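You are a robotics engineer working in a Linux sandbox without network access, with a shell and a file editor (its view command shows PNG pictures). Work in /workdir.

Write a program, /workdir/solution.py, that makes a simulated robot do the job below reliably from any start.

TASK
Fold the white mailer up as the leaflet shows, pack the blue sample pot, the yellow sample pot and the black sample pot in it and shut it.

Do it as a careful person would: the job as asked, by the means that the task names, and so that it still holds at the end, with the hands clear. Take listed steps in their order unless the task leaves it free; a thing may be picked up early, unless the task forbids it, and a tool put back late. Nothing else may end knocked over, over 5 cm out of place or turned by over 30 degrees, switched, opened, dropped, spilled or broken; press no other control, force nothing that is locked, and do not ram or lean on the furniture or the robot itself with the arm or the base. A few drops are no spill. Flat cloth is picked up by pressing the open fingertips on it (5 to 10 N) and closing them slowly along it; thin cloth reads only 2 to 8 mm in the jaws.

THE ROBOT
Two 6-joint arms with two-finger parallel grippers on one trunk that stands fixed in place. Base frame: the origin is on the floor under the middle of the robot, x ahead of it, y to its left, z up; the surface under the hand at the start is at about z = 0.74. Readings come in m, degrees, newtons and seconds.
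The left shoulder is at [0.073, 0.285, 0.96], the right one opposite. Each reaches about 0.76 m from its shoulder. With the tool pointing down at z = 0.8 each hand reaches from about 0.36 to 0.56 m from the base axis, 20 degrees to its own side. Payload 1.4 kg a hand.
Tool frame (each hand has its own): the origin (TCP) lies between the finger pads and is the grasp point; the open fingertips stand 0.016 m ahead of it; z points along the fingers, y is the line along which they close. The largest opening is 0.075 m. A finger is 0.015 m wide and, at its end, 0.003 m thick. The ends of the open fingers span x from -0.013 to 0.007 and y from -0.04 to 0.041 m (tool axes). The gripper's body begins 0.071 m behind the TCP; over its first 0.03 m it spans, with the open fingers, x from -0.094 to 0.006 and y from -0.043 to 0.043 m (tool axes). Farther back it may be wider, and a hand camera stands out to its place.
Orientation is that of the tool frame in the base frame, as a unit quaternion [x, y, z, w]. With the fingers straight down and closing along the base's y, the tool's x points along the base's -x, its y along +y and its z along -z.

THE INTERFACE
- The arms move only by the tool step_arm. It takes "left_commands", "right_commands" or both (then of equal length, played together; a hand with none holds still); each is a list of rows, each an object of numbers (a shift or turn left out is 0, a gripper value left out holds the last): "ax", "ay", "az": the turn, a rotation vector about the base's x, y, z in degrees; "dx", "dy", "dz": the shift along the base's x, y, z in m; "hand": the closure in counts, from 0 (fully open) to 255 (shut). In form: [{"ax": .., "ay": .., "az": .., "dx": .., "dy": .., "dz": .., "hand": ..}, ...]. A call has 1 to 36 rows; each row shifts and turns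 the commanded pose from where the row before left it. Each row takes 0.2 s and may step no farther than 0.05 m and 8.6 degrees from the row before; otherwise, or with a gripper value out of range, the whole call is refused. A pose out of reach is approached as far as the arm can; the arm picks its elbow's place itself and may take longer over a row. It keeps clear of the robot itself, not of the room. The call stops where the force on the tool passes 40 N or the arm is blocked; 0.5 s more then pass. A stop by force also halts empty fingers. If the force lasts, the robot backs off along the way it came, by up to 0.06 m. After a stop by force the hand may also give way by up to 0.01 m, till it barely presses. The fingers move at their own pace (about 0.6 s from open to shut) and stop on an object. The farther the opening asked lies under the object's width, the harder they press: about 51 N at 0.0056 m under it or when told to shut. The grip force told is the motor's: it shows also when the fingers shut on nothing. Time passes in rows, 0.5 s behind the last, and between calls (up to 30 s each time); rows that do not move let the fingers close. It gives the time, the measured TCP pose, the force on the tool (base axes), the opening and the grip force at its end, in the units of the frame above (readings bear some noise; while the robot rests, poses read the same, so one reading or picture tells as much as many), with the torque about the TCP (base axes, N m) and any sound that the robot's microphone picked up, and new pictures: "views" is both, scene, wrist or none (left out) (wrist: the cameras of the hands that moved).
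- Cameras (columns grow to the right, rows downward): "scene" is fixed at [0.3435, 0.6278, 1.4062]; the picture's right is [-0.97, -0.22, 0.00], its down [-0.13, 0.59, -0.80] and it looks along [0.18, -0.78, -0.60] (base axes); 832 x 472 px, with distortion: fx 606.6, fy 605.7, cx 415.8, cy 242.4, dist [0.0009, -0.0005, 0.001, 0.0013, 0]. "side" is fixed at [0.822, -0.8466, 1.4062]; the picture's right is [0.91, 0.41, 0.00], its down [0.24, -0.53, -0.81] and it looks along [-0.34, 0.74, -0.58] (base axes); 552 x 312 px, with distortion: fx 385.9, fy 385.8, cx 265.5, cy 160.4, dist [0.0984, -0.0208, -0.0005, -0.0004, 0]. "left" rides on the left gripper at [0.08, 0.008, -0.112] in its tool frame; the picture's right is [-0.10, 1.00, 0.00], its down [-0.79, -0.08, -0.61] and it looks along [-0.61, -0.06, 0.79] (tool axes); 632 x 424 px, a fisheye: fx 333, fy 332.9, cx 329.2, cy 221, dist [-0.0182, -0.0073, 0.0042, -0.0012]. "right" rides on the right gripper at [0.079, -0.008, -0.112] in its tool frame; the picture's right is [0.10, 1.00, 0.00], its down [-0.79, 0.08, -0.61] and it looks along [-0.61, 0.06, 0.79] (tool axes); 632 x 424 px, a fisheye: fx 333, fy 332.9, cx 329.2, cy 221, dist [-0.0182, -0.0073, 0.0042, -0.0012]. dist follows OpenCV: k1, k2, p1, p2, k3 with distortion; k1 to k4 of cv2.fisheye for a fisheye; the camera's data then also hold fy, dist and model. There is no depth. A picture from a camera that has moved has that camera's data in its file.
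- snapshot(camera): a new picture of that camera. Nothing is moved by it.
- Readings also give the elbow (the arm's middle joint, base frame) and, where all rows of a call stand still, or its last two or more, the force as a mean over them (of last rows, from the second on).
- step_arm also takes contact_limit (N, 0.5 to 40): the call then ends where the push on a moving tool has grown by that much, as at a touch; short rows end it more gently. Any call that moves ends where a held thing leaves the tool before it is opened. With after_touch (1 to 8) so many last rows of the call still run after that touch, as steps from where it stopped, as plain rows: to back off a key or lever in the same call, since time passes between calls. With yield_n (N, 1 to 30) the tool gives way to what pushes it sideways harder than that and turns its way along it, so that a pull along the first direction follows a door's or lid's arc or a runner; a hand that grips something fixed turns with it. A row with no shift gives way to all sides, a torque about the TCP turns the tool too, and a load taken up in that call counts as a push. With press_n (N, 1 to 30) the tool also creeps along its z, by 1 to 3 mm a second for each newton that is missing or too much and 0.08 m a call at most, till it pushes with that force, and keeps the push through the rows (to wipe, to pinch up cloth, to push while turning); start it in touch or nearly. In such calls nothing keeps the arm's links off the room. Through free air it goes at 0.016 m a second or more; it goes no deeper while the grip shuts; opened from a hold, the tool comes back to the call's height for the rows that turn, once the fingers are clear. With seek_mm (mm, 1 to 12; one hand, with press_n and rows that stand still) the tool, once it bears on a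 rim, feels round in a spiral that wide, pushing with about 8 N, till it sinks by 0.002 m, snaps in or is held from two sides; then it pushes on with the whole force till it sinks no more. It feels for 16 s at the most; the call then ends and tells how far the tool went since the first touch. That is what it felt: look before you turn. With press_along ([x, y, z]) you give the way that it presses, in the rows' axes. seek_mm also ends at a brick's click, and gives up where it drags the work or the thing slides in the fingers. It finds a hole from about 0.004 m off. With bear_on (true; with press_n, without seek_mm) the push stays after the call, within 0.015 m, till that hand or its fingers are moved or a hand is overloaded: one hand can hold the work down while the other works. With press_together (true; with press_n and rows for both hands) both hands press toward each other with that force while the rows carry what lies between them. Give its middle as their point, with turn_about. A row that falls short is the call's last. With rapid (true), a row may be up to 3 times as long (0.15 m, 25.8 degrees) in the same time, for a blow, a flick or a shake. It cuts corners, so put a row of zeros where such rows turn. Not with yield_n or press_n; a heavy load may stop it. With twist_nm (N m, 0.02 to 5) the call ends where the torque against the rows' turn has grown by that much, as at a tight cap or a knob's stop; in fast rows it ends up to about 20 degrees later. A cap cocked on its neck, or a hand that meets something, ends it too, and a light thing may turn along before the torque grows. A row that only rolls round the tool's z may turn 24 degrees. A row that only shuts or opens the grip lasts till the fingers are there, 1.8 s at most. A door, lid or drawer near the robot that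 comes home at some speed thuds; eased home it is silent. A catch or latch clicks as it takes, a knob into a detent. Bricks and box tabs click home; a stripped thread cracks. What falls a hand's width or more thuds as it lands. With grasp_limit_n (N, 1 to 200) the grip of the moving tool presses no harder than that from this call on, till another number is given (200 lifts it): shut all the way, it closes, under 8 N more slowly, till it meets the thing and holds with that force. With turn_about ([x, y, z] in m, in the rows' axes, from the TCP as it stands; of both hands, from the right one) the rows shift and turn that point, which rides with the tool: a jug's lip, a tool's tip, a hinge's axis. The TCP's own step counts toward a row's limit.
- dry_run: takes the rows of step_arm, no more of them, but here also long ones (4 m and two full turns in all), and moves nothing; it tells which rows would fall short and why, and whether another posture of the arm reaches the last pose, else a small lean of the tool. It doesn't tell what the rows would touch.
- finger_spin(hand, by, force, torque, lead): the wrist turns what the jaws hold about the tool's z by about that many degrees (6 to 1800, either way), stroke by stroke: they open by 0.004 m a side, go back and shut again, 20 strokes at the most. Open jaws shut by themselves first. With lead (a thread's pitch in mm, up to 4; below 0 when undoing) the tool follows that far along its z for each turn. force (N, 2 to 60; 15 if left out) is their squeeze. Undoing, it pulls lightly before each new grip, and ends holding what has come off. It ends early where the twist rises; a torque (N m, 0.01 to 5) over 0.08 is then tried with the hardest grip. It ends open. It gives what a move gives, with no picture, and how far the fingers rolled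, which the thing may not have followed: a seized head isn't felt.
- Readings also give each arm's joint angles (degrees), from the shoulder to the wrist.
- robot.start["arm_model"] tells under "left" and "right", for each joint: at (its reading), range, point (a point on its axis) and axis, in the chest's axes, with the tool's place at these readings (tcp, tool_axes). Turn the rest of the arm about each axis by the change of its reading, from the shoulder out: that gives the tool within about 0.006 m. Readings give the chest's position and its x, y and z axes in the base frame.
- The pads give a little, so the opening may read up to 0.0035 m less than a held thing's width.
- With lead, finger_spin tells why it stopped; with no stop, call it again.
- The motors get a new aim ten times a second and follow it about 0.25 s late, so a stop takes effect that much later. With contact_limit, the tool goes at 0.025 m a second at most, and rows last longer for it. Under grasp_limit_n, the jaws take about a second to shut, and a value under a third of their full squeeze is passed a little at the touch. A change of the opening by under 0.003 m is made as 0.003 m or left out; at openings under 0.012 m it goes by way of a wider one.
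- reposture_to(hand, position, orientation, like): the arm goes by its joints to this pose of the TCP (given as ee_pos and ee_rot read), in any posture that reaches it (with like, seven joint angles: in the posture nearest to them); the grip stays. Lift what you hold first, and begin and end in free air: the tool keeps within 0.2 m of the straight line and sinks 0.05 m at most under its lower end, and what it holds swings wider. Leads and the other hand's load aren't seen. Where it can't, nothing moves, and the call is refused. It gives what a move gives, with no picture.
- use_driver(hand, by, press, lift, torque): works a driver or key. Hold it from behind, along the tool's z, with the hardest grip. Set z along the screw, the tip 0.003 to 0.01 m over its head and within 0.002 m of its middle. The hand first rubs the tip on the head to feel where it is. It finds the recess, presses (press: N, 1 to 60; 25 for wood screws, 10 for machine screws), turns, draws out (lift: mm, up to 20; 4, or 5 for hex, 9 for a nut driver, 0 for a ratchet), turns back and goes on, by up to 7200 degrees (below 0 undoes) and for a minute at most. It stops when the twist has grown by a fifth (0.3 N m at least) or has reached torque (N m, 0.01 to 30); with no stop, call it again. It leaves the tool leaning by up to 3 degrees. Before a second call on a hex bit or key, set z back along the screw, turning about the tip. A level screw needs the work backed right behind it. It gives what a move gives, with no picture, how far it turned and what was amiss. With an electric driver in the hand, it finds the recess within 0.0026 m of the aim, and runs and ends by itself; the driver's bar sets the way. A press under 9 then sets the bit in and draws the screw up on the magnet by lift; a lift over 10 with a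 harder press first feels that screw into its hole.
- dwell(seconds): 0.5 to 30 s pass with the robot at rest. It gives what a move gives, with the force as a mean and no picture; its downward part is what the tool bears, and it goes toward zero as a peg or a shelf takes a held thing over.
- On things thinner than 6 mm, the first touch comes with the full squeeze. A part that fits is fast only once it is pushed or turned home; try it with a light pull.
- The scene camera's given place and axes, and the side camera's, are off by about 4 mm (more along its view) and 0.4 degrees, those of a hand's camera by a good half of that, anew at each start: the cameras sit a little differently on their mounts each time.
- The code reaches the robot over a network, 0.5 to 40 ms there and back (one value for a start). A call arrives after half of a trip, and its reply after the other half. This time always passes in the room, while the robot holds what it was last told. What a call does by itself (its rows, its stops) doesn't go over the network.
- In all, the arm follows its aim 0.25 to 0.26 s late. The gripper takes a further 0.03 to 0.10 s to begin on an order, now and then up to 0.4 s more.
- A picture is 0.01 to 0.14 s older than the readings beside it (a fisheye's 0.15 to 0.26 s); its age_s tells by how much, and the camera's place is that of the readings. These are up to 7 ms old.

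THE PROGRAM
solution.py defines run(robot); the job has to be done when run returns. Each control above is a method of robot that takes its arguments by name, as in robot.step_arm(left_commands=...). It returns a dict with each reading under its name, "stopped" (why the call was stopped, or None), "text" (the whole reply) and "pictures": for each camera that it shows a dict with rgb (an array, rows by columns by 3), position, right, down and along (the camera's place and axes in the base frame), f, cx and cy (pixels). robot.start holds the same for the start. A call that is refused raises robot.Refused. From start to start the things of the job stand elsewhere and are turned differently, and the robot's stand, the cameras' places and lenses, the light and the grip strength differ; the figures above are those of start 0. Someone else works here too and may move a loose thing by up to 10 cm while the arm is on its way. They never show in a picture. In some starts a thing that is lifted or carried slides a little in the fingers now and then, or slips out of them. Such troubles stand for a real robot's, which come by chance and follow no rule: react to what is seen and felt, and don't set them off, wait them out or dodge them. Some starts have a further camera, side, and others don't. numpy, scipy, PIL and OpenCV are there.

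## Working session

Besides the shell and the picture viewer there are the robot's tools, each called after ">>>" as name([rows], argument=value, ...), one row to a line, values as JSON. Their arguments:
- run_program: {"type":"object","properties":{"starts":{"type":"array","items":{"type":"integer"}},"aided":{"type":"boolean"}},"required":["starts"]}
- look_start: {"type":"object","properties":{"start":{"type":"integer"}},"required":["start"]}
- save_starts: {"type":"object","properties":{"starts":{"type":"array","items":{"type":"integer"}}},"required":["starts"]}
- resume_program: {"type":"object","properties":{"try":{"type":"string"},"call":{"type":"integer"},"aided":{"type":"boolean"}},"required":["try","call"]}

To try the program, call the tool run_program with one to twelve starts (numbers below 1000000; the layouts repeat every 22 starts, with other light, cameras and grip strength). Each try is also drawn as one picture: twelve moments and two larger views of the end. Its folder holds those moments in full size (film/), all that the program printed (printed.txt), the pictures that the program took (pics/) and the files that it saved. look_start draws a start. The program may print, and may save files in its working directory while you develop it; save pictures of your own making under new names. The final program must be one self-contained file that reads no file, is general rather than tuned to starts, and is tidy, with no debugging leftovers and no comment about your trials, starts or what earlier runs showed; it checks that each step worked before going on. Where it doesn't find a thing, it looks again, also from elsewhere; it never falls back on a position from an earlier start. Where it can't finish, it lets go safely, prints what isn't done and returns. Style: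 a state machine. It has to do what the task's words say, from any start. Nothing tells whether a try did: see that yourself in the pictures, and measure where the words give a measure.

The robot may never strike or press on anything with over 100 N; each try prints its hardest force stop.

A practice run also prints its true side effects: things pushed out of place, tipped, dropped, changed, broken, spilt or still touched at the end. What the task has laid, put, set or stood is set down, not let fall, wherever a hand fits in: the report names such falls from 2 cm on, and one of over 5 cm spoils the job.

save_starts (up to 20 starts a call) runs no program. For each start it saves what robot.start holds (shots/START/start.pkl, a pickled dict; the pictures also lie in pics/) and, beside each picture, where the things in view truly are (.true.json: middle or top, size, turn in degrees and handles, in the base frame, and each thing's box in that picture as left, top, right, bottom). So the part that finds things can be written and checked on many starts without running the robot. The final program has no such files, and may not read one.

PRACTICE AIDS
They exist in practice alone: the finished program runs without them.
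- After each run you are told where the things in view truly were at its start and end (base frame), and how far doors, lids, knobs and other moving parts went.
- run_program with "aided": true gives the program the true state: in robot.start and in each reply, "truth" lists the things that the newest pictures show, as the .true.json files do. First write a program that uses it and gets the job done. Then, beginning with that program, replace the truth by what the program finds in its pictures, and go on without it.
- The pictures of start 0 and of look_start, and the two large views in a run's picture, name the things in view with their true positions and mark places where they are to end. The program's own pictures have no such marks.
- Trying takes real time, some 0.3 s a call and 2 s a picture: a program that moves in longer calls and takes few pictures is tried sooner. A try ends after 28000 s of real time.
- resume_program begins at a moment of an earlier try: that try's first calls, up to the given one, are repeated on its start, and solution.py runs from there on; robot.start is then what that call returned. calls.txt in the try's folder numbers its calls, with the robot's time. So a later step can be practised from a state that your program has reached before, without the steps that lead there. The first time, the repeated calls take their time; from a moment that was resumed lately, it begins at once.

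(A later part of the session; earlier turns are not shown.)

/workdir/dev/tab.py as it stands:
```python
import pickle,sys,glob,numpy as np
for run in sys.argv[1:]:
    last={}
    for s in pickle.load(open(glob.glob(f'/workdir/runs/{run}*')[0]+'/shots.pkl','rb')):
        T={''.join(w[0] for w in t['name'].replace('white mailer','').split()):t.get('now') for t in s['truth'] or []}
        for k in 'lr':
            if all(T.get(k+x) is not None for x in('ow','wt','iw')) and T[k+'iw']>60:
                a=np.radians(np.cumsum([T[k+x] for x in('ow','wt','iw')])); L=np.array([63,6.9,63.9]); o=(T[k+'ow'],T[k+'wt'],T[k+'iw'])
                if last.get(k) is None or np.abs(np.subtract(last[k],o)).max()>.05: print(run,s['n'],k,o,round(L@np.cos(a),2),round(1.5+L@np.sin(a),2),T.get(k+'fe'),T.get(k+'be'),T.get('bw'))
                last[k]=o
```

>>> resume_program(try="068_start4", call=364, aided=true)

```text
start 4: the program ran to its end; ended at 595 s after 21 calls; force stops 0; side effects: none; picture: runs/073_start4/film.png
truly, at the start (base frame, m): white mailer middle [0.427, -0.021, 0.741], turned -105.0 degrees; blue sample pot middle [0.575, 0.373, 0.752], turned 164.0 degrees; white mailer inside top [0.431, -0.022, 0.743], turned -105.0 degrees; yellow sample pot middle [0.455, -0.353, 0.752], turned 140.0 degrees; black sample pot middle [0.515, -0.263, 0.752], turned 137.0 degrees; white mailer right inner wall middle [0.377, -0.209, 0.741], turned to 0.0 degrees (shut 90.0, open 0.0); white mailer right wall top middle [0.386, -0.176, 0.741], turned to 0.0 degrees (shut 90.0, open 0.0); white mailer left front ear middle [0.369, 0.116, 0.741], turned to -0.0 degrees (shut 90.0, open 0.0); white mailer right outer wall middle [0.395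, -0.142, 0.741], turned to 0.0 degrees (shut 90.0, open 0.0); white mailer right front ear middle [0.308, -0.111, 0.741], turned to -0.0 degrees (shut 90.0, open 0.0); white mailer front wall middle [0.338, 0.003, 0.741], turned to 0.0 degrees (shut 90.0, open 0.0); white mailer right back ear middle [0.486, -0.158, 0.741], turned to 0.0 degrees (shut 90.0, open 0.0); white mailer left outer wall middle [0.459, 0.1, 0.741], turned to 0.0 degrees (shut 90.0, open 0.0); white mailer left wall top middle [0.468, 0.133, 0.741], turned to 0.0 degrees (shut 90.0, open 0.0); white mailer left inner wall middle [0.477, 0.166, 0.741], turned to 0.0 degrees (shut 90.0, open 0.0); white mailer back wall middle [0.517, -0.045, 0.741], turned to -0.0 degrees (shut 90.0, open 0.0)
truly, at the end (base frame, m): white mailer middle [0.382, 0.026, 0.741], turned -88.0 degrees; blue sample pot middle [0.575, 0.373, 0.752], turned 164.0 degrees; white mailer inside top [0.386, 0.026, 0.743], turned -88.0 degrees; yellow sample pot middle [0.455, -0.353, 0.752], turned 140.0 degrees; black sample pot middle [0.363, -0.425, 0.752], turned 110.0 degrees; white mailer left lid wing middle [0.443, 0.133, 0.865], turned to 1.1 degrees (shut 90.0, open 0.0); white mailer left wall top middle [0.379, 0.116, 0.805], turned to 86.8 degrees (shut 90.0, open 0.0); white mailer left front ear middle [0.345, 0.115, 0.772], turned to 89.5 degrees (shut 90.0, open 0.0); white mailer left outer wall middle [0.379, 0.119, 0.773], turned to 89.6 degrees (shut 90.0, open 0.0); white mailer left inner wall middle [0.379, 0.112, 0.774], turned to 92.6 degrees (shut 90.0, open 0.0); white mailer left back ear middle [0.413, 0.117, 0.772], turned to 89.5 degrees (shut 90.0, open 0.0); white mailer right lid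 wing middle [0.45, -0.077, 0.865], turned to 1.2 degrees (shut 90.0, open 0.0); white mailer right wall top middle [0.385, -0.064, 0.805], turned to 85.3 degrees (shut 90.0, open 0.0); white mailer right outer wall middle [0.385, -0.068, 0.773], turned to 89.6 degrees (shut 90.0, open 0.0); white mailer right inner wall middle [0.385, -0.061, 0.774], turned to 94.0 degrees (shut 90.0, open 0.0); white mailer right back ear middle [0.42, -0.063, 0.772], turned to 89.5 degrees (shut 90.0, open 0.0)
truly, parts that move: white mailer right inner wall turns from 90 (shut) to 0 (open) degrees: 0 at the start, 0 to 94.6 on the way, 94 at the end; white mailer right wall top turns from 90 (shut) to 0 (open) degrees: 0 at the start, 0 to 85.9 on the way, 85.3 at the end; white mailer left front ear turns from 90 (shut) to 0 (open) degrees: -0 at the start, -0 to 89.8 on the way, 89.5 at the end; white mailer right outer wall turns from 90 (shut) to 0 (open) degrees: 0 at the start, 0 to 90.4 on the way, 89.6 at the end; white mailer right front ear turns from 90 (shut) to 0 (open) degrees: -0 at the start, -0 to 89.9 on the way, 89.5 at the end; white mailer front wall turns from 90 (shut) to 0 (open) degrees: 0 at the start, 0 to 89.9 on the way, 89.9 at the end; white mailer right back ear turns from 90 (shut) to 0 (open) degrees: 0 at the start, 0 to 89.9 on the way, 89.5 at the end; white mailer left outer wall turns from 90 (shut) to 0 (open) degrees: 0 at the start, 0 to 90.3 on the way, 89.6 at the end
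```

```bash
cd /workdir; grep -v "box" runs/073*/log.txt | cut -c1-150;  python3 dev/tab.py 073 | grep " l "
```

```text
#365 l (-17 88 21) e=(5 -1 1) F=(0 -0 -0) w=16.6
#367 l (-16 89 22) e=(6 -1 2) F=(0 1 1) w=10.4
4.6
#369 l (-17 90 16) e=(19 -9 16) F=(-0 1 7) w=8.9
#377 l (-20 84 66) e=(26 -21 30) F=(-2 2 14) w=0.0 heard: click, click
073 366 l (89.9, 69.5, 109.1) -8.02 3.05 89.6 89.6 None
073 368 l (90.1, 69.1, 109.6) -7.9 3.06 89.7 89.7 None
073 370 l (90.0, 78.4, 101.9) -6.42 1.99 89.6 89.6 None
073 375 l (89.7, 78.3, 100.9) -7.65 2.05 89.6 None 86.7
073 378 l (90.3, 87.8, 92.5) -6.56 0.83 89.8 89.8 89.0
073 380 l (89.6, 86.8, 92.6) -7.56 1.04 89.5 None 89.0
```

```bash
cd /workdir; ls dev; wc -l dev/*.py; cat dev/lib.py
```

```text
__pycache__
avg_004_start2.npy
avg_004_start2.png
avg_004_start24.npy
avg_004_start24.png
box.py
cal.py
cal2.py
cal3.py
cal4.py
dry.py
fake.py
fit.py
geo.py
leaf.png
lib.py
lib_old.py
m1.png
m2.png
mont.py
mv.py
plan.py
plot.py
prim.py
reach.py
rect.png
scan.py
shape.py
stiff.py
t.py
tab.py
top.py
v.py
   24 dev/box.py
   35 dev/cal.py
   41 dev/cal2.py
   47 dev/cal3.py
   25 dev/cal4.py
   17 dev/dry.py
   47 dev/fake.py
   46 dev/fit.py
   44 dev/geo.py
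  184 dev/lib.py
  137 dev/lib_old.py
   14 dev/mont.py
   52 dev/mv.py
   38 dev/plan.py
   19 dev/plot.py
  175 dev/prim.py
   13 dev/reach.py
   31 dev/scan.py
   44 dev/shape.py
   16 dev/stiff.py
   16 dev/t.py
   10 dev/tab.py
   14 dev/top.py
   23 dev/v.py
 1112 total
import numpy as np, pickle, os, cv2, re
from scipy.spatial.transform import Rotation as Rot, Slerp
np.set_printoptions(precision=4,suppress=True,linewidth=200)
def rv(v): return Rot.from_rotvec(v).as_matrix()
def rx(d): return rv([np.radians(d),0,0])
def ry(d): return rv([0,np.radians(d),0])
def rz(d): return rv([0,0,np.radians(d)])
def logR(R): return Rot.from_matrix(R).as_rotvec()
DOWN=np.diag([-1.,1,-1])
def tool(head,pitch=0,roll=0):
    "pitch>0: fingers point toward heading (away from camera); roll>0: fingers point to the left of heading"
    return rz(head)@rx(roll)@ry(-pitch)@DOWN
def project(c,P):
    P=np.asarray(P,float)-c['position']
    x,y,z=P@c['right'],P@c['down'],P@c['along']
    d=c['dist']
    if c['model']=='fisheye':
        r=np.hypot(x,y)+1e-12; th=np.arctan2(r,z); t=th*(1+d[0]*th**2+d[1]*th**4+d[2]*th**6+d[3]*th**8)
        a,b=x/r*t,y/r*t
    else:
        x,y=x/z,y/z; r2=x*x+y*y; k=1+d[0]*r2+d[1]*r2**2+d[4]*r2**3
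        a=x*k+2*d[2]*x*y+d[3]*(r2+2*x*x); b=y*k+d[2]*(r2+2*y*y)+2*d[3]*x*y
    return np.stack([c['f']*a+c['cx'],c['fy']*b+c['cy']],-1)
J=[0,1,3,4,5,6]
class Kin:
    def __init__(s,start,side):
        m=start['arm_model'][side]; c=np.array(start['chest position'])
        s.at=np.radians(np.array(m['at'])[J]); s.rng=np.radians(np.array(m['range'])[J])
        s.pt=np.array(m['point'])[J]+c; s.ax=np.array(m['axis'])[J]; s.ax/=np.linalg.norm(s.ax,axis=1)[:,None]
        s.p=np.array(m['tcp'])+c; s.R=Rot.from_matrix(np.array(m['tool_axes']).T).as_matrix()
    def fk(s,q,full=False):
        R=np.eye(3);t=np.zeros(3);P=[];A=[]
        for i in range(6):
            P.append(R@s.pt[i]+t);A.append(R@s.ax[i])
            Q=rv(s.ax[i]*(q[i]-s.at[i])); t=t+R@(s.pt[i]-Q@s.pt[i]); R=R@Q
        if full: return R@s.p+t,R@s.R,np.array(P),np.array(A)
        return R@s.p+t,R@s.R
    def ik(s,p,R,q=None):
        q=s.at.copy() if q is None else q.copy()
        for it in range(60):
            p0,R0,P,A=s.fk(q,True); e=np.r_[p-p0,0.2*logR(R@R0.T)]
            if np.linalg.norm(e)<1e-5: break
            Jm=np.vstack([np.cross(A,p0-P).T,0.2*A.T])
            dq=np.linalg.solve(Jm.T@Jm+1e-4*np.eye(6),Jm.T@e); dq*=min(1,0.4/np.abs(dq).max())
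            q=np.clip(q+dq,s.rng[:,0],s.rng[:,1])
        return q,np.linalg.norm(e),np.degrees(np.minimum(q-s.rng[:,0],s.rng[:,1]-q)).min()
class Arm(Kin):
    "kinematics plus a linear model of true pose minus read pose"
    SIG=np.r_[[.025]*6,[.008]*3,[.015]*3,[.001]*3,[.003]*3,[.003]*3,[.25]*6,[.001]*12,[.0025]*3,[.004]*3]
    def __init__(s,start,side):
        Kin.__init__(s,start,side); s.x=np.zeros(len(s.SIG)); s.C=np.diag(s.SIG**2)
    def feats(s,q,lag=np.zeros(6),cam=False):
        p,R,P,A=s.fk(q,True); Jm=np.vstack([np.cross(A,p-P).T,A.T]); I=np.eye(3)
        com=[(P[1]+P[2])/2,(P[2]+P[3])/2,P[4],p+R@[-.03,0,-.1]]
        tau=np.array([A[j]@sum(np.cross(c-P[j],[0,0,-9.8*m]) for c,m,f in zip(com,(1.4,1,.8,.8),(1,2,3,5)) if j<=f) for j in range(6)])
        sh=lambda Q:np.vstack([Q,0*Q]); tw=lambda c,Q:np.vstack([np.cross(Q.T,p-c).T,Q])
        L=[I]
        for j in range(4): L.append(L[-1]@rv(s.ax[j]*(q[j]-s.at[j])))
        return np.hstack([Jm,sh(I),tw(P[0],I),(Jm*tau)[:,1:4]*[1,1,3],(Jm*tau)[:,3:],(Jm*np.tanh(tau/.05))[:,3:],Jm*lag]+[sh(Q) for Q in L[1:]]+[sh(R)*cam,tw(p+R@[.08,0,-.112],R)*cam])
    def jac(s,q):
        p,R,P,A=s.fk(q,True); return np.vstack([np.cross(A,p-P).T,A.T])
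    def true(s,p,R,q,lag=np.zeros(6)):
        e=s.feats(q,lag)@s.x; return p+e[:3],rv(e[3:])@R
    def read(s,p,R,q):
        p1,R1=p,R
        for it in range(2):
            q=s.ik(p1,R1,q)[0]; e=s.feats(q)@s.x; p1,R1=p-e[:3],rv(-e[3:])@R
        return p1,R1,q
    def learn(s,q,lag,e):
        H=s.feats(q,lag,True); N=np.diag([.0008]*3+[.002]*3)**2; S=H@s.C@H.T+N; y=e-H@s.x
        G=s.C@H.T@np.linalg.inv(S); s.x=s.x+G@y; s.C=s.C-G@H@s.C; return y
STIFF=np.array([75,75,75,11,11,10.])
class Halt(Exception): pass
H2=('left','right')
class Bot:
    "aim: wanted true pose; cmd: commanded pose in the readings' frame"
    def __init__(s,robot,resume=None):
        s.robot=robot; s.r=robot.start; s.n=0; s.hist={}; s.shots=[]; s.rec=[]; s.truth=s.r.get('truth')
        if resume:
            st=pickle.load(open(f'/workdir/runs/{resume[0]}/state.pkl','rb'))
            s.hist={k:v for k,v in st.items() if k<=resume[1]}; s.n=resume[1]
            s.cmd,s.kin,s.v=pickle.loads(s.hist[s.n])
            if 'left_ee_pos' not in s.r: s.r=s.v['r']
        else:
            s.kin={h:Arm(s.r,h) for h in H2}
            s.cmd={h:s.reading(h) for h in H2}; s.v={}
    def reading(s,h): return np.array(s.r[h+'_ee_pos']),Rot.from_quat(s.r[h+'_ee_rot']).as_matrix()
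    def err(s,h):
        p,R=s.reading(h); return np.r_[s.cmd[h][0]-p,logR(s.cmd[h][1]@R.T)]
    def lag(s,h):
        Jm=s.kin[h].jac(s.q(h)); return np.clip(np.linalg.solve(Jm.T@Jm+1e-4*np.eye(6),Jm.T@s.err(h)),-.012,.012)
    def pose(s,h): return s.kin[h].true(*s.reading(h),s.q(h),s.lag(h))
    def aim(s,h): return s.kin[h].true(*s.cmd[h],s.kin[h].ik(*s.cmd[h],s.q(h))[0])
    def q(s,h): return np.radians(np.array(s.r[h+'_joint angles'])[J])
    def force(s,h): return np.array(s.r[h+'_ft_force'])
    def note(s):
        s.v['r']={k:v for k,v in s.r.items() if k not in('pictures','truth')}
        s.hist[s.n]=pickle.dumps((s.cmd,s.kin,s.v))
    def save(s):
        s.note(); pickle.dump(s.hist,open('state.pkl','wb')); pickle.dump(s.shots,open('shots.pkl','wb')); pickle.dump(s.rec,open('rec.pkl','wb'))
    def snap(s,cam):
        s.note(); r=s.robot.snapshot(camera=cam); s.n+=1; s.truth=r.get('truth')
        c=r['pictures'][cam]; s.shots.append(dict(n=s.n,cam=cam,pic=c,truth=s.truth,r={k:v for k,v in s.r.items() if k not in('pictures','truth','text')},cmd=dict(s.cmd),pose={h:s.pose(h) for h in H2},view=s.view(cam,c)))
        return c
    def view(s,cam,c):
        "camera pose after calibration"
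        p=np.array(c['position'],float); R=Rot.from_matrix(np.array([c['right'],c['down'],c['along']]).T).as_matrix()
        if cam not in H2: return p,R
        e=s.kin[cam].feats(s.q(cam),s.lag(cam),True)@s.kin[cam].x; t=s.reading(cam)[0]; Q=rv(e[3:]); return t+e[:3]+Q@(p-t),Q@R
    def angles(s,*cams):
        T={}
        for c in cams or('scene',):
            s.snap(c)
            for t in s.truth: T[t['name'].replace('white mailer','').strip()]=t
        b=T.get('')
        print(f'  #{s.n} box',b and (b['centre'],b['yaw'],b['tilt']),{''.join(w[0] for w in k.split()):round(t['now']) for k,t in sorted(T.items()) if abs(t.get('now',0))>1.6 and (not s.v.get('keys') or ''.join(w[0] for w in k.split()) in s.v['keys'])})
        return T
    def path(s,h,way,step,turn):
        p,R=s.aim(h); out=[]; q=s.q(h)
        for w in way:
            p1=p if w[0] is None else np.array(w[0],float); R1=R if len(w)<2 or w[1] is None else w[1]
            d=logR(R1@R.T); n=max(1,int(np.ceil(max(np.linalg.norm(p1-p)/(w[3] if len(w)>3 else step),np.degrees(np.linalg.norm(d))/turn)-1e-3)))
            for i in range(1,n+1):
                a,B,q=s.kin[h].read(p+(p1-p)*i/n,rv(d*i/n)@R,q); out.append((a,B,w[2] if len(w)>2 else None))
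            p,R=p1,R1
        return out
    def go(s,left=None,right=None,step=0.03,turn=7.5,quiet=False,**kw):
        P={h:s.path(h,w,step,turn) for h,w in(('left',left),('right',right)) if w}
        n=max(map(len,P.values()))
        for h in P: P[h]+=[P[h][-1]]*(n-len(P[h]))
        again=0
        while any(P.values()):
            s.note(); args={}; c0=dict(s.cmd)
            for h in P:
                rows=[];p,R=s.cmd[h]
                for p1,R1,g in P[h][:36]:
                    d=p1-p; w=np.degrees(logR(R1@R.T)); row=dict(zip(('dx','dy','dz','ax','ay','az'),map(float,np.r_[d,w])))
                    if g is not None: row['hand']=int(g)
                    rows.append(row); p,R=p1,R1
                args[h+'_commands']=rows; s.cmd[h]=(p,R)
            s.r=s.robot.step_arm(**args,**kw); s.n+=1
            extra=[l for l in s.r['text'].split('\n') if l and not l.startswith(('stops so far','time_s','left_','right_','chest','left joints','right joints'))]
            s.v['clicks']=s.v.get('clicks',0)+sum(l.count('click') for l in extra if l.startswith('heard'))
            if s.r['stopped']: s.cmd={h:s.reading(h) for h in H2}
            s.rec.append(dict(n=s.n,hands=list(P),cmd=dict(s.cmd),r={k:v for k,v in s.r.items() if k not in('pictures','truth','text')}))
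            if not quiet or extra:
                B=s.v.get('B'); f=lambda v:'('+' '.join(f'{x:.0f}' for x in v)+')'
                print(f'#{s.n}',*[f'{h[0]} {f(B.inv(s.pose(h)))} e={f(-B.R.T@s.err(h)[:3]*1000)} F={f(B.R.T@s.force(h))} w={s.r[h+"_gripper_width"]*1000:.1f}' for h in P],*[e[:100] for e in extra])
            if 'out of reach' in s.r['text']: print(extra); raise Halt('reach')
            if s.r['stopped'] and 'left the tool' in s.r['text'] and again<4:
                again+=1; k=int(re.search(r'stopped in row (\d+)',s.r['text'])[1])-1 if 'stopped in row' in s.r['text'] else len(rows)-1; m=len(next(iter(P.values())))
                P={h:P[h][k:] if h in P else [c0[h]+(None,)]*(m-k) for h in H2}; ts=np.linspace(0,1,5)[1:-1]
                P={h:[(s.cmd[h][0]+t*(w[0][0]-s.cmd[h][0]),rv(t*logR(w[0][1]@s.cmd[h][1].T))@s.cmd[h][1],None) for t in ts]+w for h,w in P.items()}; continue
            if s.r['stopped']: break
            P={h:w[36:] for h,w in P.items()}
        return s.r['stopped']
    def rel(s,h,d,g=None,**kw): return s.go(**{h:[(s.aim(h)[0]+d,None,g)]},**kw)
    def one(s,h,way,**kw): return s.go(**{h:way},**kw)
    def load(s,h,way,F,off=(-3,0,16)):
        "the aim that presses with force F at the fingertip"
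        p,R=way[:2]; K=s.kin[h]; Jm=K.jac(K.ik(p,R,s.q(h))[0]); F=np.array(F,float)
        d=Jm@(Jm.T@np.r_[F,np.cross(R@np.array(off)/1000,F)]/STIFF); return (p+d[:3],rv(d[3:])@R)+tuple(way[2:])
import sys
def main(robot,job,resume=None):
    so=sys.stdout; sys.stdout=open('log.txt','w')
    b=Bot(robot,resume)
    try: job(b)
    except Exception:
        import traceback; traceback.print_exc(file=sys.stdout,limit=-3)
    finally: b.save(); sys.stdout.close(); sys.stdout=so
class Box:
    "X to the lid, Y left, mm"
    def __init__(s,x,y,yaw): s.p=np.array([x,y,.74]); s.R=rz(yaw+90)
    def at(s,X,Y,Z,R,off=(-3,0,16),g=None):
        R=s.R@R; return (s.p+s.R@np.array([X,Y,Z])/1000-R@np.array(off)/1000,R,g)
    def inv(s,pose,off=(-3,0,16)): return (s.R.T@(pose[0]+pose[1]@np.array(off)/1000-s.p)*1000).round(1)
def true_box(T):
    T={t['name'].replace('white mailer','').strip():t for t in T}; m=T['']; c=np.array(m['centre'][:2]); num=den=0
    piv={'back wall':(61.5,0),'front wall':(-61.5,0),'left outer wall':(0,93.2),'right outer wall':(0,-93.2)}
    a0=np.radians(m['yaw']+90); z=0
    for k,v in piv.items():
        if k in T: d=np.array(T[k]['pivot'][:2])-c; z+=complex(*d)*np.conj(complex(*v))
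    a=a0+0.5*np.angle(z*np.exp(-1j*a0)) if z else a0
    return Box(c[0],c[1],np.degrees(a)-90)
```

```bash
cd /workdir; cat dev/prim.py; cat solution.py
```

```text
from lib import *
from mv import *
G=lambda w:255*(1-min(w,75)/75)
def e2(a): return np.array([np.cos(np.radians(a)),np.sin(np.radians(a))])
class Plane:
    "upright plane across a hinge: u outward from o, Z up; lean>0 tips the hand's body outward; side +1 outer finger"
    def __init__(s,B,o,u,head,pitch=0):
        s.B=B; s.o=np.r_[o,0.]; s.u=np.r_[u,0.]; s.ax=np.cross([0,0,1],s.u); s.R0=tool(head,pitch); s.sg=np.sign(s.R0[:,1]@s.u)
    def off(s,side,w): return (-1.5,s.sg*side*w/2,17)
    def at(s,p,lean,side=0,w=0,g=None):
        return s.B.at(*(s.o+s.u*p[0]+[0,0,p[1]]),rv(s.ax*np.radians(lean))@s.R0,s.off(side,w),g)
    def F(s,f): return s.B.R@(s.u*f[0]+[0,0,f[1]])
    def load(s,b,h,p,lean,f,side=0,w=0,g=None): return b.load(h,s.at(p,lean,side,w,g),s.F(f),s.off(side,w))
    def inv(s,pose,side=0,w=0):
        P=s.B.inv(pose,s.off(side,w))-s.o; z=-s.B.R.T@pose[1][:,2]
        return np.array([P@s.u,P[2],P@s.ax,np.degrees(np.arctan2(z@s.u,z[2]))]).round(1)
def width(b,h): return b.r[h+'_gripper_width']*1000
def press(b,h,B,X,Y,R,N=15,g=255,Z=3,top=60):
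    H=lambda Z:B.at(X,Y,Z,R,(-1.5,0,17),g)
    b.one(h,[H(top),H(Z+11)],quiet=True); b.one(h,[H(Z),b.load(h,H(Z),[0,0,-N])],step=.005,quiet=True); return H
def link(phi,beta,r,n=0): return np.array([0,1.5])+63*e2(phi)+6.9*e2(phi+beta/2)+r*e2(phi+beta)+n*e2(phi+beta-90)

M={'left':1,'right':-1}
def ang(B): return np.degrees(np.arctan2(B.R[1,0],B.R[0,0]))
def wrap(a): return (a+180)%360-180
def at(p,R,g=None,off=(-1.5,0,17)): return (np.array(p,float)-R@np.array(off)/1000,R,g)
def azim(h,p): return np.degrees(np.arctan2(p[1]-.285*M[h],p[0]-.07))
def park(b,*hs,g=None):
    b.go(**{h:[([.3,.36*M[h],.9],tool(0),g)] for h in hs or H2},step=.045,turn=8.4,quiet=True)
def now(T,k,d=50): return next((t['now'] for n,t in T.items() if ''.join(w[0] for w in n.split())==k),0) or d
def carry(b,h,p,q,Z=0):
    R=tool(azim(h,p)); R2=tool(azim(h,q)); z=lambda p,Z:np.r_[p[:2],.74+Z/1000]
    b.one(h,[at(z(p,70),R,0),at(z(p,5),R)+(.012,)],quiet=True); b.one(h,[(None,None,255)]*2,grasp_limit_n=20)
    b.one(h,[at(z(p,70),R),at(z(q,70),R2),at(z(q,5+Z),R2)+(.01,)],quiet=True); b.one(h,[(None,None,0)]*2+[at(z(q,70),R2)],grasp_limit_n=200,quiet=True)
SPOTS=np.array([(x,y*m) for m in(1,-1) for x,y in((0,60),(-35,125),(35,125),(0,190),(-92,55),(-92,115),(93,55),(93,115),(150,50),(215,50),(195,105),(268,40))]+[(0,0),(185,0),(93,0)],float)
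def between(B,T,t,c=(55,0,0)):
    c=np.array(c)/1000; p=B.p+B.R@c; p=p+(T.p+T.R@c-p)*t; a=ang(B)+wrap(ang(T)-ang(B))*t; return Box(*(p-rz(a)@c)[:2],a-90)
def slide(b,B,T,edge=.28,N=5):
    ts=np.linspace(0,1,11); Cs=[between(B,T,t) for t in ts]; W=np.array([C.p[:2]+SPOTS@C.R[:2,:2].T/1000 for C in Cs])
    ok={h:(np.linalg.norm(W-[.07,.285*M[h]],axis=2)<.49)&(W[...,0]>edge+.015)&(W[...,1]*M[h]>-.1) for h in H2}
    sep=W[:,:,None,1]-W[:,None,:,1]; good=np.cumprod(ok['left'][:,:,None]&ok['right'][:,None,:]&(sep>.14),0).sum(0)
    i,j=np.unravel_index(np.argmax(good+np.minimum(np.linalg.norm(SPOTS[:,None]-SPOTS[None],axis=2),300)/400),good.shape); n=good[i,j]; print('slide',SPOTS[i],SPOTS[j],n)
    ix={'left':i,'right':j}; w=lambda h,k,Z=0:at(np.r_[W[k,ix[h]],.743+Z/1000],tool(-15*M[h],15),255)
    b.go(**{h:[w(h,0,60),w(h,0,11)] for h in H2},quiet=True)
    b.go(**{h:[w(h,0),b.load(h,w(h,0),[0,0,-N])] for h in H2},step=.005,quiet=True); e0={h:tip(b.pose(h))-tip(w(h,0)) for h in H2}
    b.go(**{h:[b.load(h,w(h,k),[0,0,-N])+(.03,) for k in range(1,n)] for h in H2},quiet=True)
    for k in range(2):
        e={h:(tip(w(h,n-1))+e0[h]-tip(b.pose(h)))*[1,1,0] for h in H2}
        if max(map(np.linalg.norm,e.values()))>.004: b.go(**{h:[(b.aim(h)[0]+e[h],)] for h in H2},step=.008,quiet=True)
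    b.go(**{h:[b.pose(h),w(h,n-1,15),w(h,n-1,70)] for h in H2},step=.02,quiet=True); b.v['B']=Cs[n-1]
def place(b,T):
    for k in range(5):
        B=found(b)
        if abs(wrap(ang(T)-ang(B)))<7 and np.linalg.norm(T.p-B.p)<.018: return B
        slide(b,B,T)
def pinch_up(b,h,pl,L,tos=((18,0),(35,8),(38,12)),N=14,sq=6):
    "pl(pitch) gives the plane"
    P=pl(0); u=max(L+5-75,-8); w=L+5-u
    b.one(h,[P.at((u,60),2,-1,w,G(w)),P.at((u,14),2,-1,w)],quiet=True)
    b.one(h,[P.at((u,3),3,-1,w),P.load(b,h,(u,3),3,(0,-N),-1,w)],step=.005,quiet=True); print('B',P.inv(b.pose(h),-1,w),'A',P.inv(b.pose(h),1,w))
    for k,(to,pitch) in enumerate(tos):
        b.one(h,[(None,None,255)],grasp_limit_n=sq,quiet=True); w=width(b,h); print('w',w,end=' ')
        b.one(h,[pl(pitch*t).load(b,h,(u,3),-to*t,(0,-N),-1,w) for t in(.33,.67,1)],turn=6,quiet=True); w1=width(b,h); print('B',P.inv(b.pose(h),-1,w1),'A',P.inv(b.pose(h),1,w1),w1,end=''); b.angles(h)
        w=min(75,L+6-u)
        if k<len(tos)-1: b.one(h,[pl(pitch).load(b,h,(u,3),-to+5,(0,-N),-1,w,G(w)),pl(pitch/2).load(b,h,(u,3),-to/2,(0,-N),-1,w),P.load(b,h,(u,3),0,(0,-N),-1,w)],quiet=True); b.angles(h)
    b.one(h,[pl(pitch).load(b,h,(u,3),-to+5,(0,-N),-1,75,0),pl(pitch).load(b,h,(u,3),-to+15,(0,-N/2),-1,75),pl(pitch).at((u,8),-to+20,-1,75),pl(pitch).at((u,55),0,-1,75)],grasp_limit_n=200,quiet=True)
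def arc(a,r): return np.array([0,1.5])+r*e2(a)
def other(h): return 'left' if h=='right' else 'right'
def holder(b,h,B,X,Y,N=14,roll=15):
    R=B.R.T@tool(0,10,-M[h]*roll); return lambda Z,F=0:b.load(h,B.at(X,Y,Z,R,(-1.5,0,17),255),[0,0,-F*N])
def take(b,h,P,L,a,pitch,lean=50,w=28):
    "jaws round a flap that stands at a; returns the tips' distance from the hinge"
    d=e2(90-lean); n=e2(180-lean); E=arc(a,L)+1.5*e2(a-90)-2*n; z=4.5+5.5*np.sin(np.radians(pitch))*d[1]; s=min((E[1]-z)/d[1],L-20)
    b.one(h,[P.at(E+22*d+[0,15],lean,1,w,G(w)),P.at(E+12*d,lean,1,w)],quiet=True); b.one(h,[P.at(E-s*d,lean,1,w)],step=.008,quiet=True); print('under',P.inv(b.pose(h),1,w),s)
    r=L-s; b.one(h,[P.at(arc(a+(90-lean-a)*t,L)-s*d+(1-t)*n*x/2,lean,g=G(x)) for t,x in((0,18),(.15,10),(.4,3),(.7,0),(1,0),(1,0))]); return r
def unhold(b,h,H): b.one(h,[b.pose(h),H(20),H(80)],quiet=True); park(b,h)
def stroke(b,h,P,a0,a1,r,lag,N=5):
    b.one(h,[P.load(b,h,arc(a,r),90-a-lag*(a-a0)/(a1-a0),(0,-N)) for a in np.linspace(a0,a1,6)[1:]],turn=5)
def let(b,h,P,a1,r,a):
    b.one(h,[P.at(arc(x,r),90-x) for x in np.linspace(a1,a,4)[1:]]+[P.at(arc(a,r),90-a,g=G(24)),(None,)],quiet=True)
def grip(b,h,N,g=255): b.one(h,[(None,None,g)],grasp_limit_n=N,quiet=True); return width(b,h)
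def pinch(b,h,pl,L,a,to,pitch=0,N=20,sq=(12,7,12),dbg=True,top=45):
    "one pinch from hinge to edge of a flap resting at a, rolled up by to degrees; True if the edge stayed on the pad"
    P=pl(0); E=L*np.cos(np.radians(a)); u=max(E+4-75,-8); w=E+4-u; roll=4 if a<3 else 0
    show=lambda s:dbg and print(s,'B',P.inv(b.pose(h),-1,width(b,h)),'A',P.inv(b.pose(h),1,width(b,h)),width(b,h).__round__(1),end='')
    b.one(h,[P.at((u,top),2,-1,w,G(w)),P.at((u,13),2,-1,w)],quiet=True)
    b.one(h,[P.at((u,3),roll,-1,w),P.load(b,h,(u,3),roll,(0,-N),-1,w)],step=.006,quiet=True); show('down')
    w=grip(b,h,sq[0]); show(' shut'); print(); u=P.inv(b.pose(h),-1,w)[0]
    for (t,turn),S in zip(((15,2.5),(to,5)),sq[1:]):
        b.one(h,[(None,None,255),pl(pitch*t/to).load(b,h,(u,3),-t,(0,-N),-1,w)],turn=turn,grasp_limit_n=S,quiet=True); w=width(b,h); show('   ')
        if dbg: b.angles(h)
        if w<L-7: break
    Q=pl(pitch*t/to)
    b.one(h,[Q.load(b,h,(u,3),-t,(0,-N),-1,w,0),Q.load(b,h,(u,3),-t*.7,(0,-N/2),-1,75),Q.at((u,8),-t*.5,-1,75),P.at((u,25),0,-1,75)],grasp_limit_n=200,quiet=True)
    return w>L-7
def tow(b,h,B,T,X,Y,R,Z=38):
    w=lambda C,Z,g=None:C.at(X,Y,Z,R,(-1.5,0,17),g)
    b.one(h,[w(B,100,G(40)),w(B,Z)+(.015,)],quiet=True); grip(b,h,200)
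    b.one(h,[w(between(B,T,t,(X,Y,0)),Z) for t in np.linspace(0,1,7)[1:]],step=.015,turn=5,quiet=True)
    b.one(h,[(None,None,G(30)),(None,),w(T,100)],quiet=True); b.v['B']=T
def fold(b,h,pl,L,a,to,pitch,rest,hold=0,key='',N=7):
    P=pl(pitch); r=take(b,h,P,L,a,pitch); b.angles(h)
    stroke(b,h,P,40,90,r,5); 
    if to>90: stroke(b,h,pl(pitch+5),90,to,r,(to-90)/5,N); b.angles(h)
    if hold: wait(b,hold)
    let(b,h,P,to,r,rest); b.one(h,[P.at(arc(rest,L+25),90-rest),P.at(arc(rest,L+25)+[0,30],0)],quiet=True); return b.angles(h)
def lift(b,h,pl,L,key,to=36,pitch=10,want=18,dbg=False):
    "pl(B,pitch)"
    a=0
    for k in range(3):
        B=b.v['B']; ok=pinch(b,h,lambda p:pl(B,p),L,a,to,pitch,dbg=dbg); T=b.angles(h); a=sum(now(T,x,.01) for x in key.split()); B=found(b); print(ok)
        if a>=want: return a
def wall(B,h,Z,g=None,Y=62,pitch=30): return B.at(-61.5,Y*M[h],Z,tool(-90*M[h],pitch),(-1.5,0,17),g)
def front_ear(b,h,B,T,to=150,r=36,Z=34):
    o=other(h); m=M[h]
    def w(a,Z,g=None,a2=None):
        p=np.array([-61.5,90*m])+r*e2(m*(90-a)); pitch=np.interp(a,[60,150],[0,25])
        return B.at(*p,Z,tool(m*(90-(a if a2 is None else a2)),pitch),(-1.5,0,17),g)
    b.go(**{h:[w(-10,100,G(40),8)],o:[wall(B,o,100,G(30))]},quiet=True); b.go(**{h:[w(-10,Z,None,8)],o:[wall(B,o,38)]},step=.015,quiet=True)
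    b.go(**{h:[w(8,Z,255),(None,),(None,)],o:[(None,None,255)]})
    b.one(h,[w(a,Z) for a in np.linspace(8,to,12)[1:]]); b.angles('side'); wait(b,8)
    b.one(h,[w(a,Z) for a in np.linspace(to,86,5)[1:]]+[w(86,Z,G(24)),(None,),w(86,100)],quiet=True); b.angles('side'); side_flap(b,h,B); park(b,h)
    b.one(o,[wall(T,o,38)],step=.015,quiet=True); b.one(o,[(None,None,G(30)),(None,),wall(T,o,100)],quiet=True); b.v['B']=T
def back_wall(b,B,first='right',N=16,r=27,d=34):
    def w(h,a,pitch,g=None,out=0,F=0):
        p=np.array([61.5,1.5])+r*e2(a)+d*e2(a+90)+out*e2(90+pitch)
        return b.load(h,B.at(p[0],90*M[h],p[1],tool(0,pitch),(-1.5,0,17),g),[0,0,-F])
    h=first; o=other(h)
    b.one(h,[w(h,0,0,G(35),60),w(h,0,0)+(.015,)],quiet=True); grip(b,h,200)
    b.one(h,[w(h,a,a,F=2) for a in(11,22,33,44)],turn=5); b.angles('side')
    b.one(o,[w(o,44,-3,G(35),70),w(o,44,-3)+(.015,)],quiet=True); grip(b,o,200)
    b.one(h,[(None,None,G(30)),(None,),w(h,44,35,out=60)],quiet=True); park(b,h)
    b.one(o,[w(o,a,p,F=F) for a,p,F in((56,9,3),(68,21,4),(80,33,6),(92,42,N))],turn=5); b.angles('side')
def link2(phi,wt,iw,r,n=1.5): return np.array([0,1.5])+63*e2(phi)+6.9*e2(phi+wt)+r*e2(phi+wt+iw)+n*e2(phi+wt+iw-90)
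def hold_wall(b,h,B,X=25,pitch=42,N=14):
    w=lambda Z,g=None,out=0:B.at(X-out*np.sin(np.radians(pitch)),89.8*M[h],Z+out*np.cos(np.radians(pitch)),tool(0,pitch),(-1.5,0,17),g)
    b.one(h,[w(28,G(35),75),w(28)+(.015,)],quiet=True); grip(b,h,40); b.one(h,[b.load(h,w(28),[0,0,-N])],step=.01,quiet=True); return w

def let_go(b,h):
    p,R=b.pose(h); b.one(h,[(p,R,G(30)),(None,),(p-.075*R[:,2],R)],quiet=True); park(b,h)
def side_flap(b,h,B,X=-35,r=32):
    o=other(h); m=M[h]; P=Plane(B,(X,93.2*m),(0,m),0,10)
    def W(phi,wt,iw,r,lean,N): return P.load(b,h,link2(phi,wt,iw,r,4),lean,N*e2(phi+wt+iw+90))
    def show(): print(P.inv(b.pose(h)),b.force(h),b.force(o),end=''); b.angles('side')
    b.go(**{h:[P.at((150,110),30,-1,0,255),P.at((152,30),50,-1,0),P.at((146,9),50,-1,0)],o:[wall(B,o,38+36)+(.008,)]},quiet=True)
    b.one(h,[P.at((116,8),50,-1,0)],step=.01,quiet=True)
    b.go(**{h:[W(a,0,0,x,50,0) for a,x in((8,42),(14,38),(20,34),(26,r))],o:[wall(B,o,z) for z in(62,50,38)]+[b.load(o,wall(B,o,38),[0,0,-11])]},quiet=True); show()
    b.one(h,[W(*a) for a in((40,5,4,r,50,1),(55,6,5,r,42,1),(72,6,5,r,32,1),(90,7,6,r,22,2))],step=.012,quiet=True); show()
    for a in((90,20,12,r,20,4),(90,40,10,r,20,4),(90,62,9,r,20,3)): b.one(h,[W(*a)],step=.006,quiet=True); show()
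    b.one(h,[W(*a) for a in((85,40,0,r,20,0),(65,30,0,r,30,0),(45,25,0,r,35,0),(25,25,0,r+10,35,0))]+[P.at((185,120),30)],quiet=True); b.one(o,[wall(B,o,38)],quiet=True); show()
def roll(b,h,B,X=-24,pitch=20,look='side',r=35):
    m=M[h]; P=Plane(B,(X,93.2*m),(0,m),0,pitch)
    def show(): w=width(b,h); print(P.inv(b.pose(h),-1,w),P.inv(b.pose(h),1,w)[:2],b.force(h),round(w,1),end=''); b.angles(look)
    def W(phi,wt,iw,r,lean,w,N): return P.load(b,h,link2(phi,wt,iw,r,4 if not w else 1.5),lean,N*e2(phi+wt+iw+90),-1,w,G(w))
    b.one(h,[P.at((185,130),35,-1,0,255),W(28,25,0,r,40,0,0)],quiet=True)
    b.one(h,[W(*a) for a in((45,28,0,r,40,0,0),(65,32,2,r,35,0,0),(88,40,4,r,30,0,1))],step=.012,quiet=True)
    b.one(h,[W(*a) for a in((90,58,8,r,12,40,1.5),(90,88,10,r,0,64,2),(90,95,25,r,0,60,3),(90,95,42,r,0,44,2))],step=.006,turn=4,quiet=True); show()
    b.one(h,[P.load(b,h,(8,z),0,(0,-3),1,w,G(w)) for z,w in((24,40),(7,38))],step=.006,quiet=True); show(); n=b.v.get('clicks',0)
    b.one(h,[P.at((u,z),0,1,w,G(w)) for u,z,w in((4,8,30),(2,9,24),(1.5,10,18),(1.5,10,12),(1.5,10,7))]+[(None,)],step=.006,grasp_limit_n=200); show()
    b.one(h,[P.at((-3.4,14),0,g=G(26)),(None,)],quiet=True); b.one(h,[P.at((-3.4,100),0)],quiet=True); show()
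    seat(b,h,B,look=look)
def seat(b,h,B,X=-20,N=14,pitch=16,look='side'):
    m=M[h]; P=Plane(B,(X,93.2*m),(0,m),0,pitch)
    b.one(h,[P.at((-5,85),0,g=255),(None,),P.at((-5,72),0)],quiet=True); b.one(h,[P.at((-5,66),0),P.load(b,h,(-5,66),0,(0,-N))],step=.005); b.angles(look)
    b.one(h,[P.at((-5,66),0),P.at((-5,100),0)],quiet=True); b.angles(look)
def drag_down(b,h,P,look,S=12,N=22,Z=14):
    grip(b,h,S); b.one(h,[P.load(b,h,(-3.4,Z),0,(0,-N))],step=.006); b.angles(look)
    b.one(h,[P.at((-3.4,10),0)],quiet=True); b.one(h,[P.at((-3.4,14),0,g=G(26)),(None,),P.at((-3.4,100),0)],grasp_limit_n=200,quiet=True); b.angles(look)
def wedge(b,h,B,X=-24,pitch=18,lean=12,w=20,look='side'):
    m=M[h]; P=Plane(B,(X,93.2*m),(0,m),0,pitch); t=np.tan(np.radians(lean))
    at=lambda Z,out=0,g=None:P.at((1.5+(65-Z)*t+out,Z),-lean,1,w,g)
    b.one(h,[at(95,9,G(w)),at(75,7),at(52,3)],quiet=True); n=b.v['clicks']
    for Z in(36,28,22,16,10):
        b.one(h,[at(Z)],step=.003,grasp_limit_n=8); b.angles(look)
    b.one(h,[at(14,0,G(30)),(None,),at(60,4),at(100,10)],grasp_limit_n=200,quiet=True); b.angles(look)
import sys; sys.path.insert(0,'/workdir/dev')
from prim import *
def run(robot): main(robot,job,resume=('068_start4',364))
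def job(b):
    B=b.v['B']; h='left'; m=1
    P=Plane(B,(-24,93.2*m),(0,m),0,20); n=b.v['clicks']; look='scene'
    b.one(h,[P.at((-4,18),0,g=G(16)),(None,)]); b.angles(look)
    b.one(h,[(None,None,255)],grasp_limit_n=4); print(b.r['left_finger_force']); b.angles(look)
    b.one(h,[P.load(b,h,(-3.4,10),0,(0,-6))],step=.004); b.angles(look)
    b.one(h,[P.at((-3.4,12),0)],quiet=True);b.angles(look)
    b.one(h,[P.at((-3.4,14),0,g=G(26)),(None,)],quiet=True); b.one(h,[P.at((-3.4,100),0)],grasp_limit_n=200,quiet=True); b.angles(look)
    seat(b,h,B,look='scene')
    park(b,h); let_go(b,'right'); b.angles('side','scene')
```

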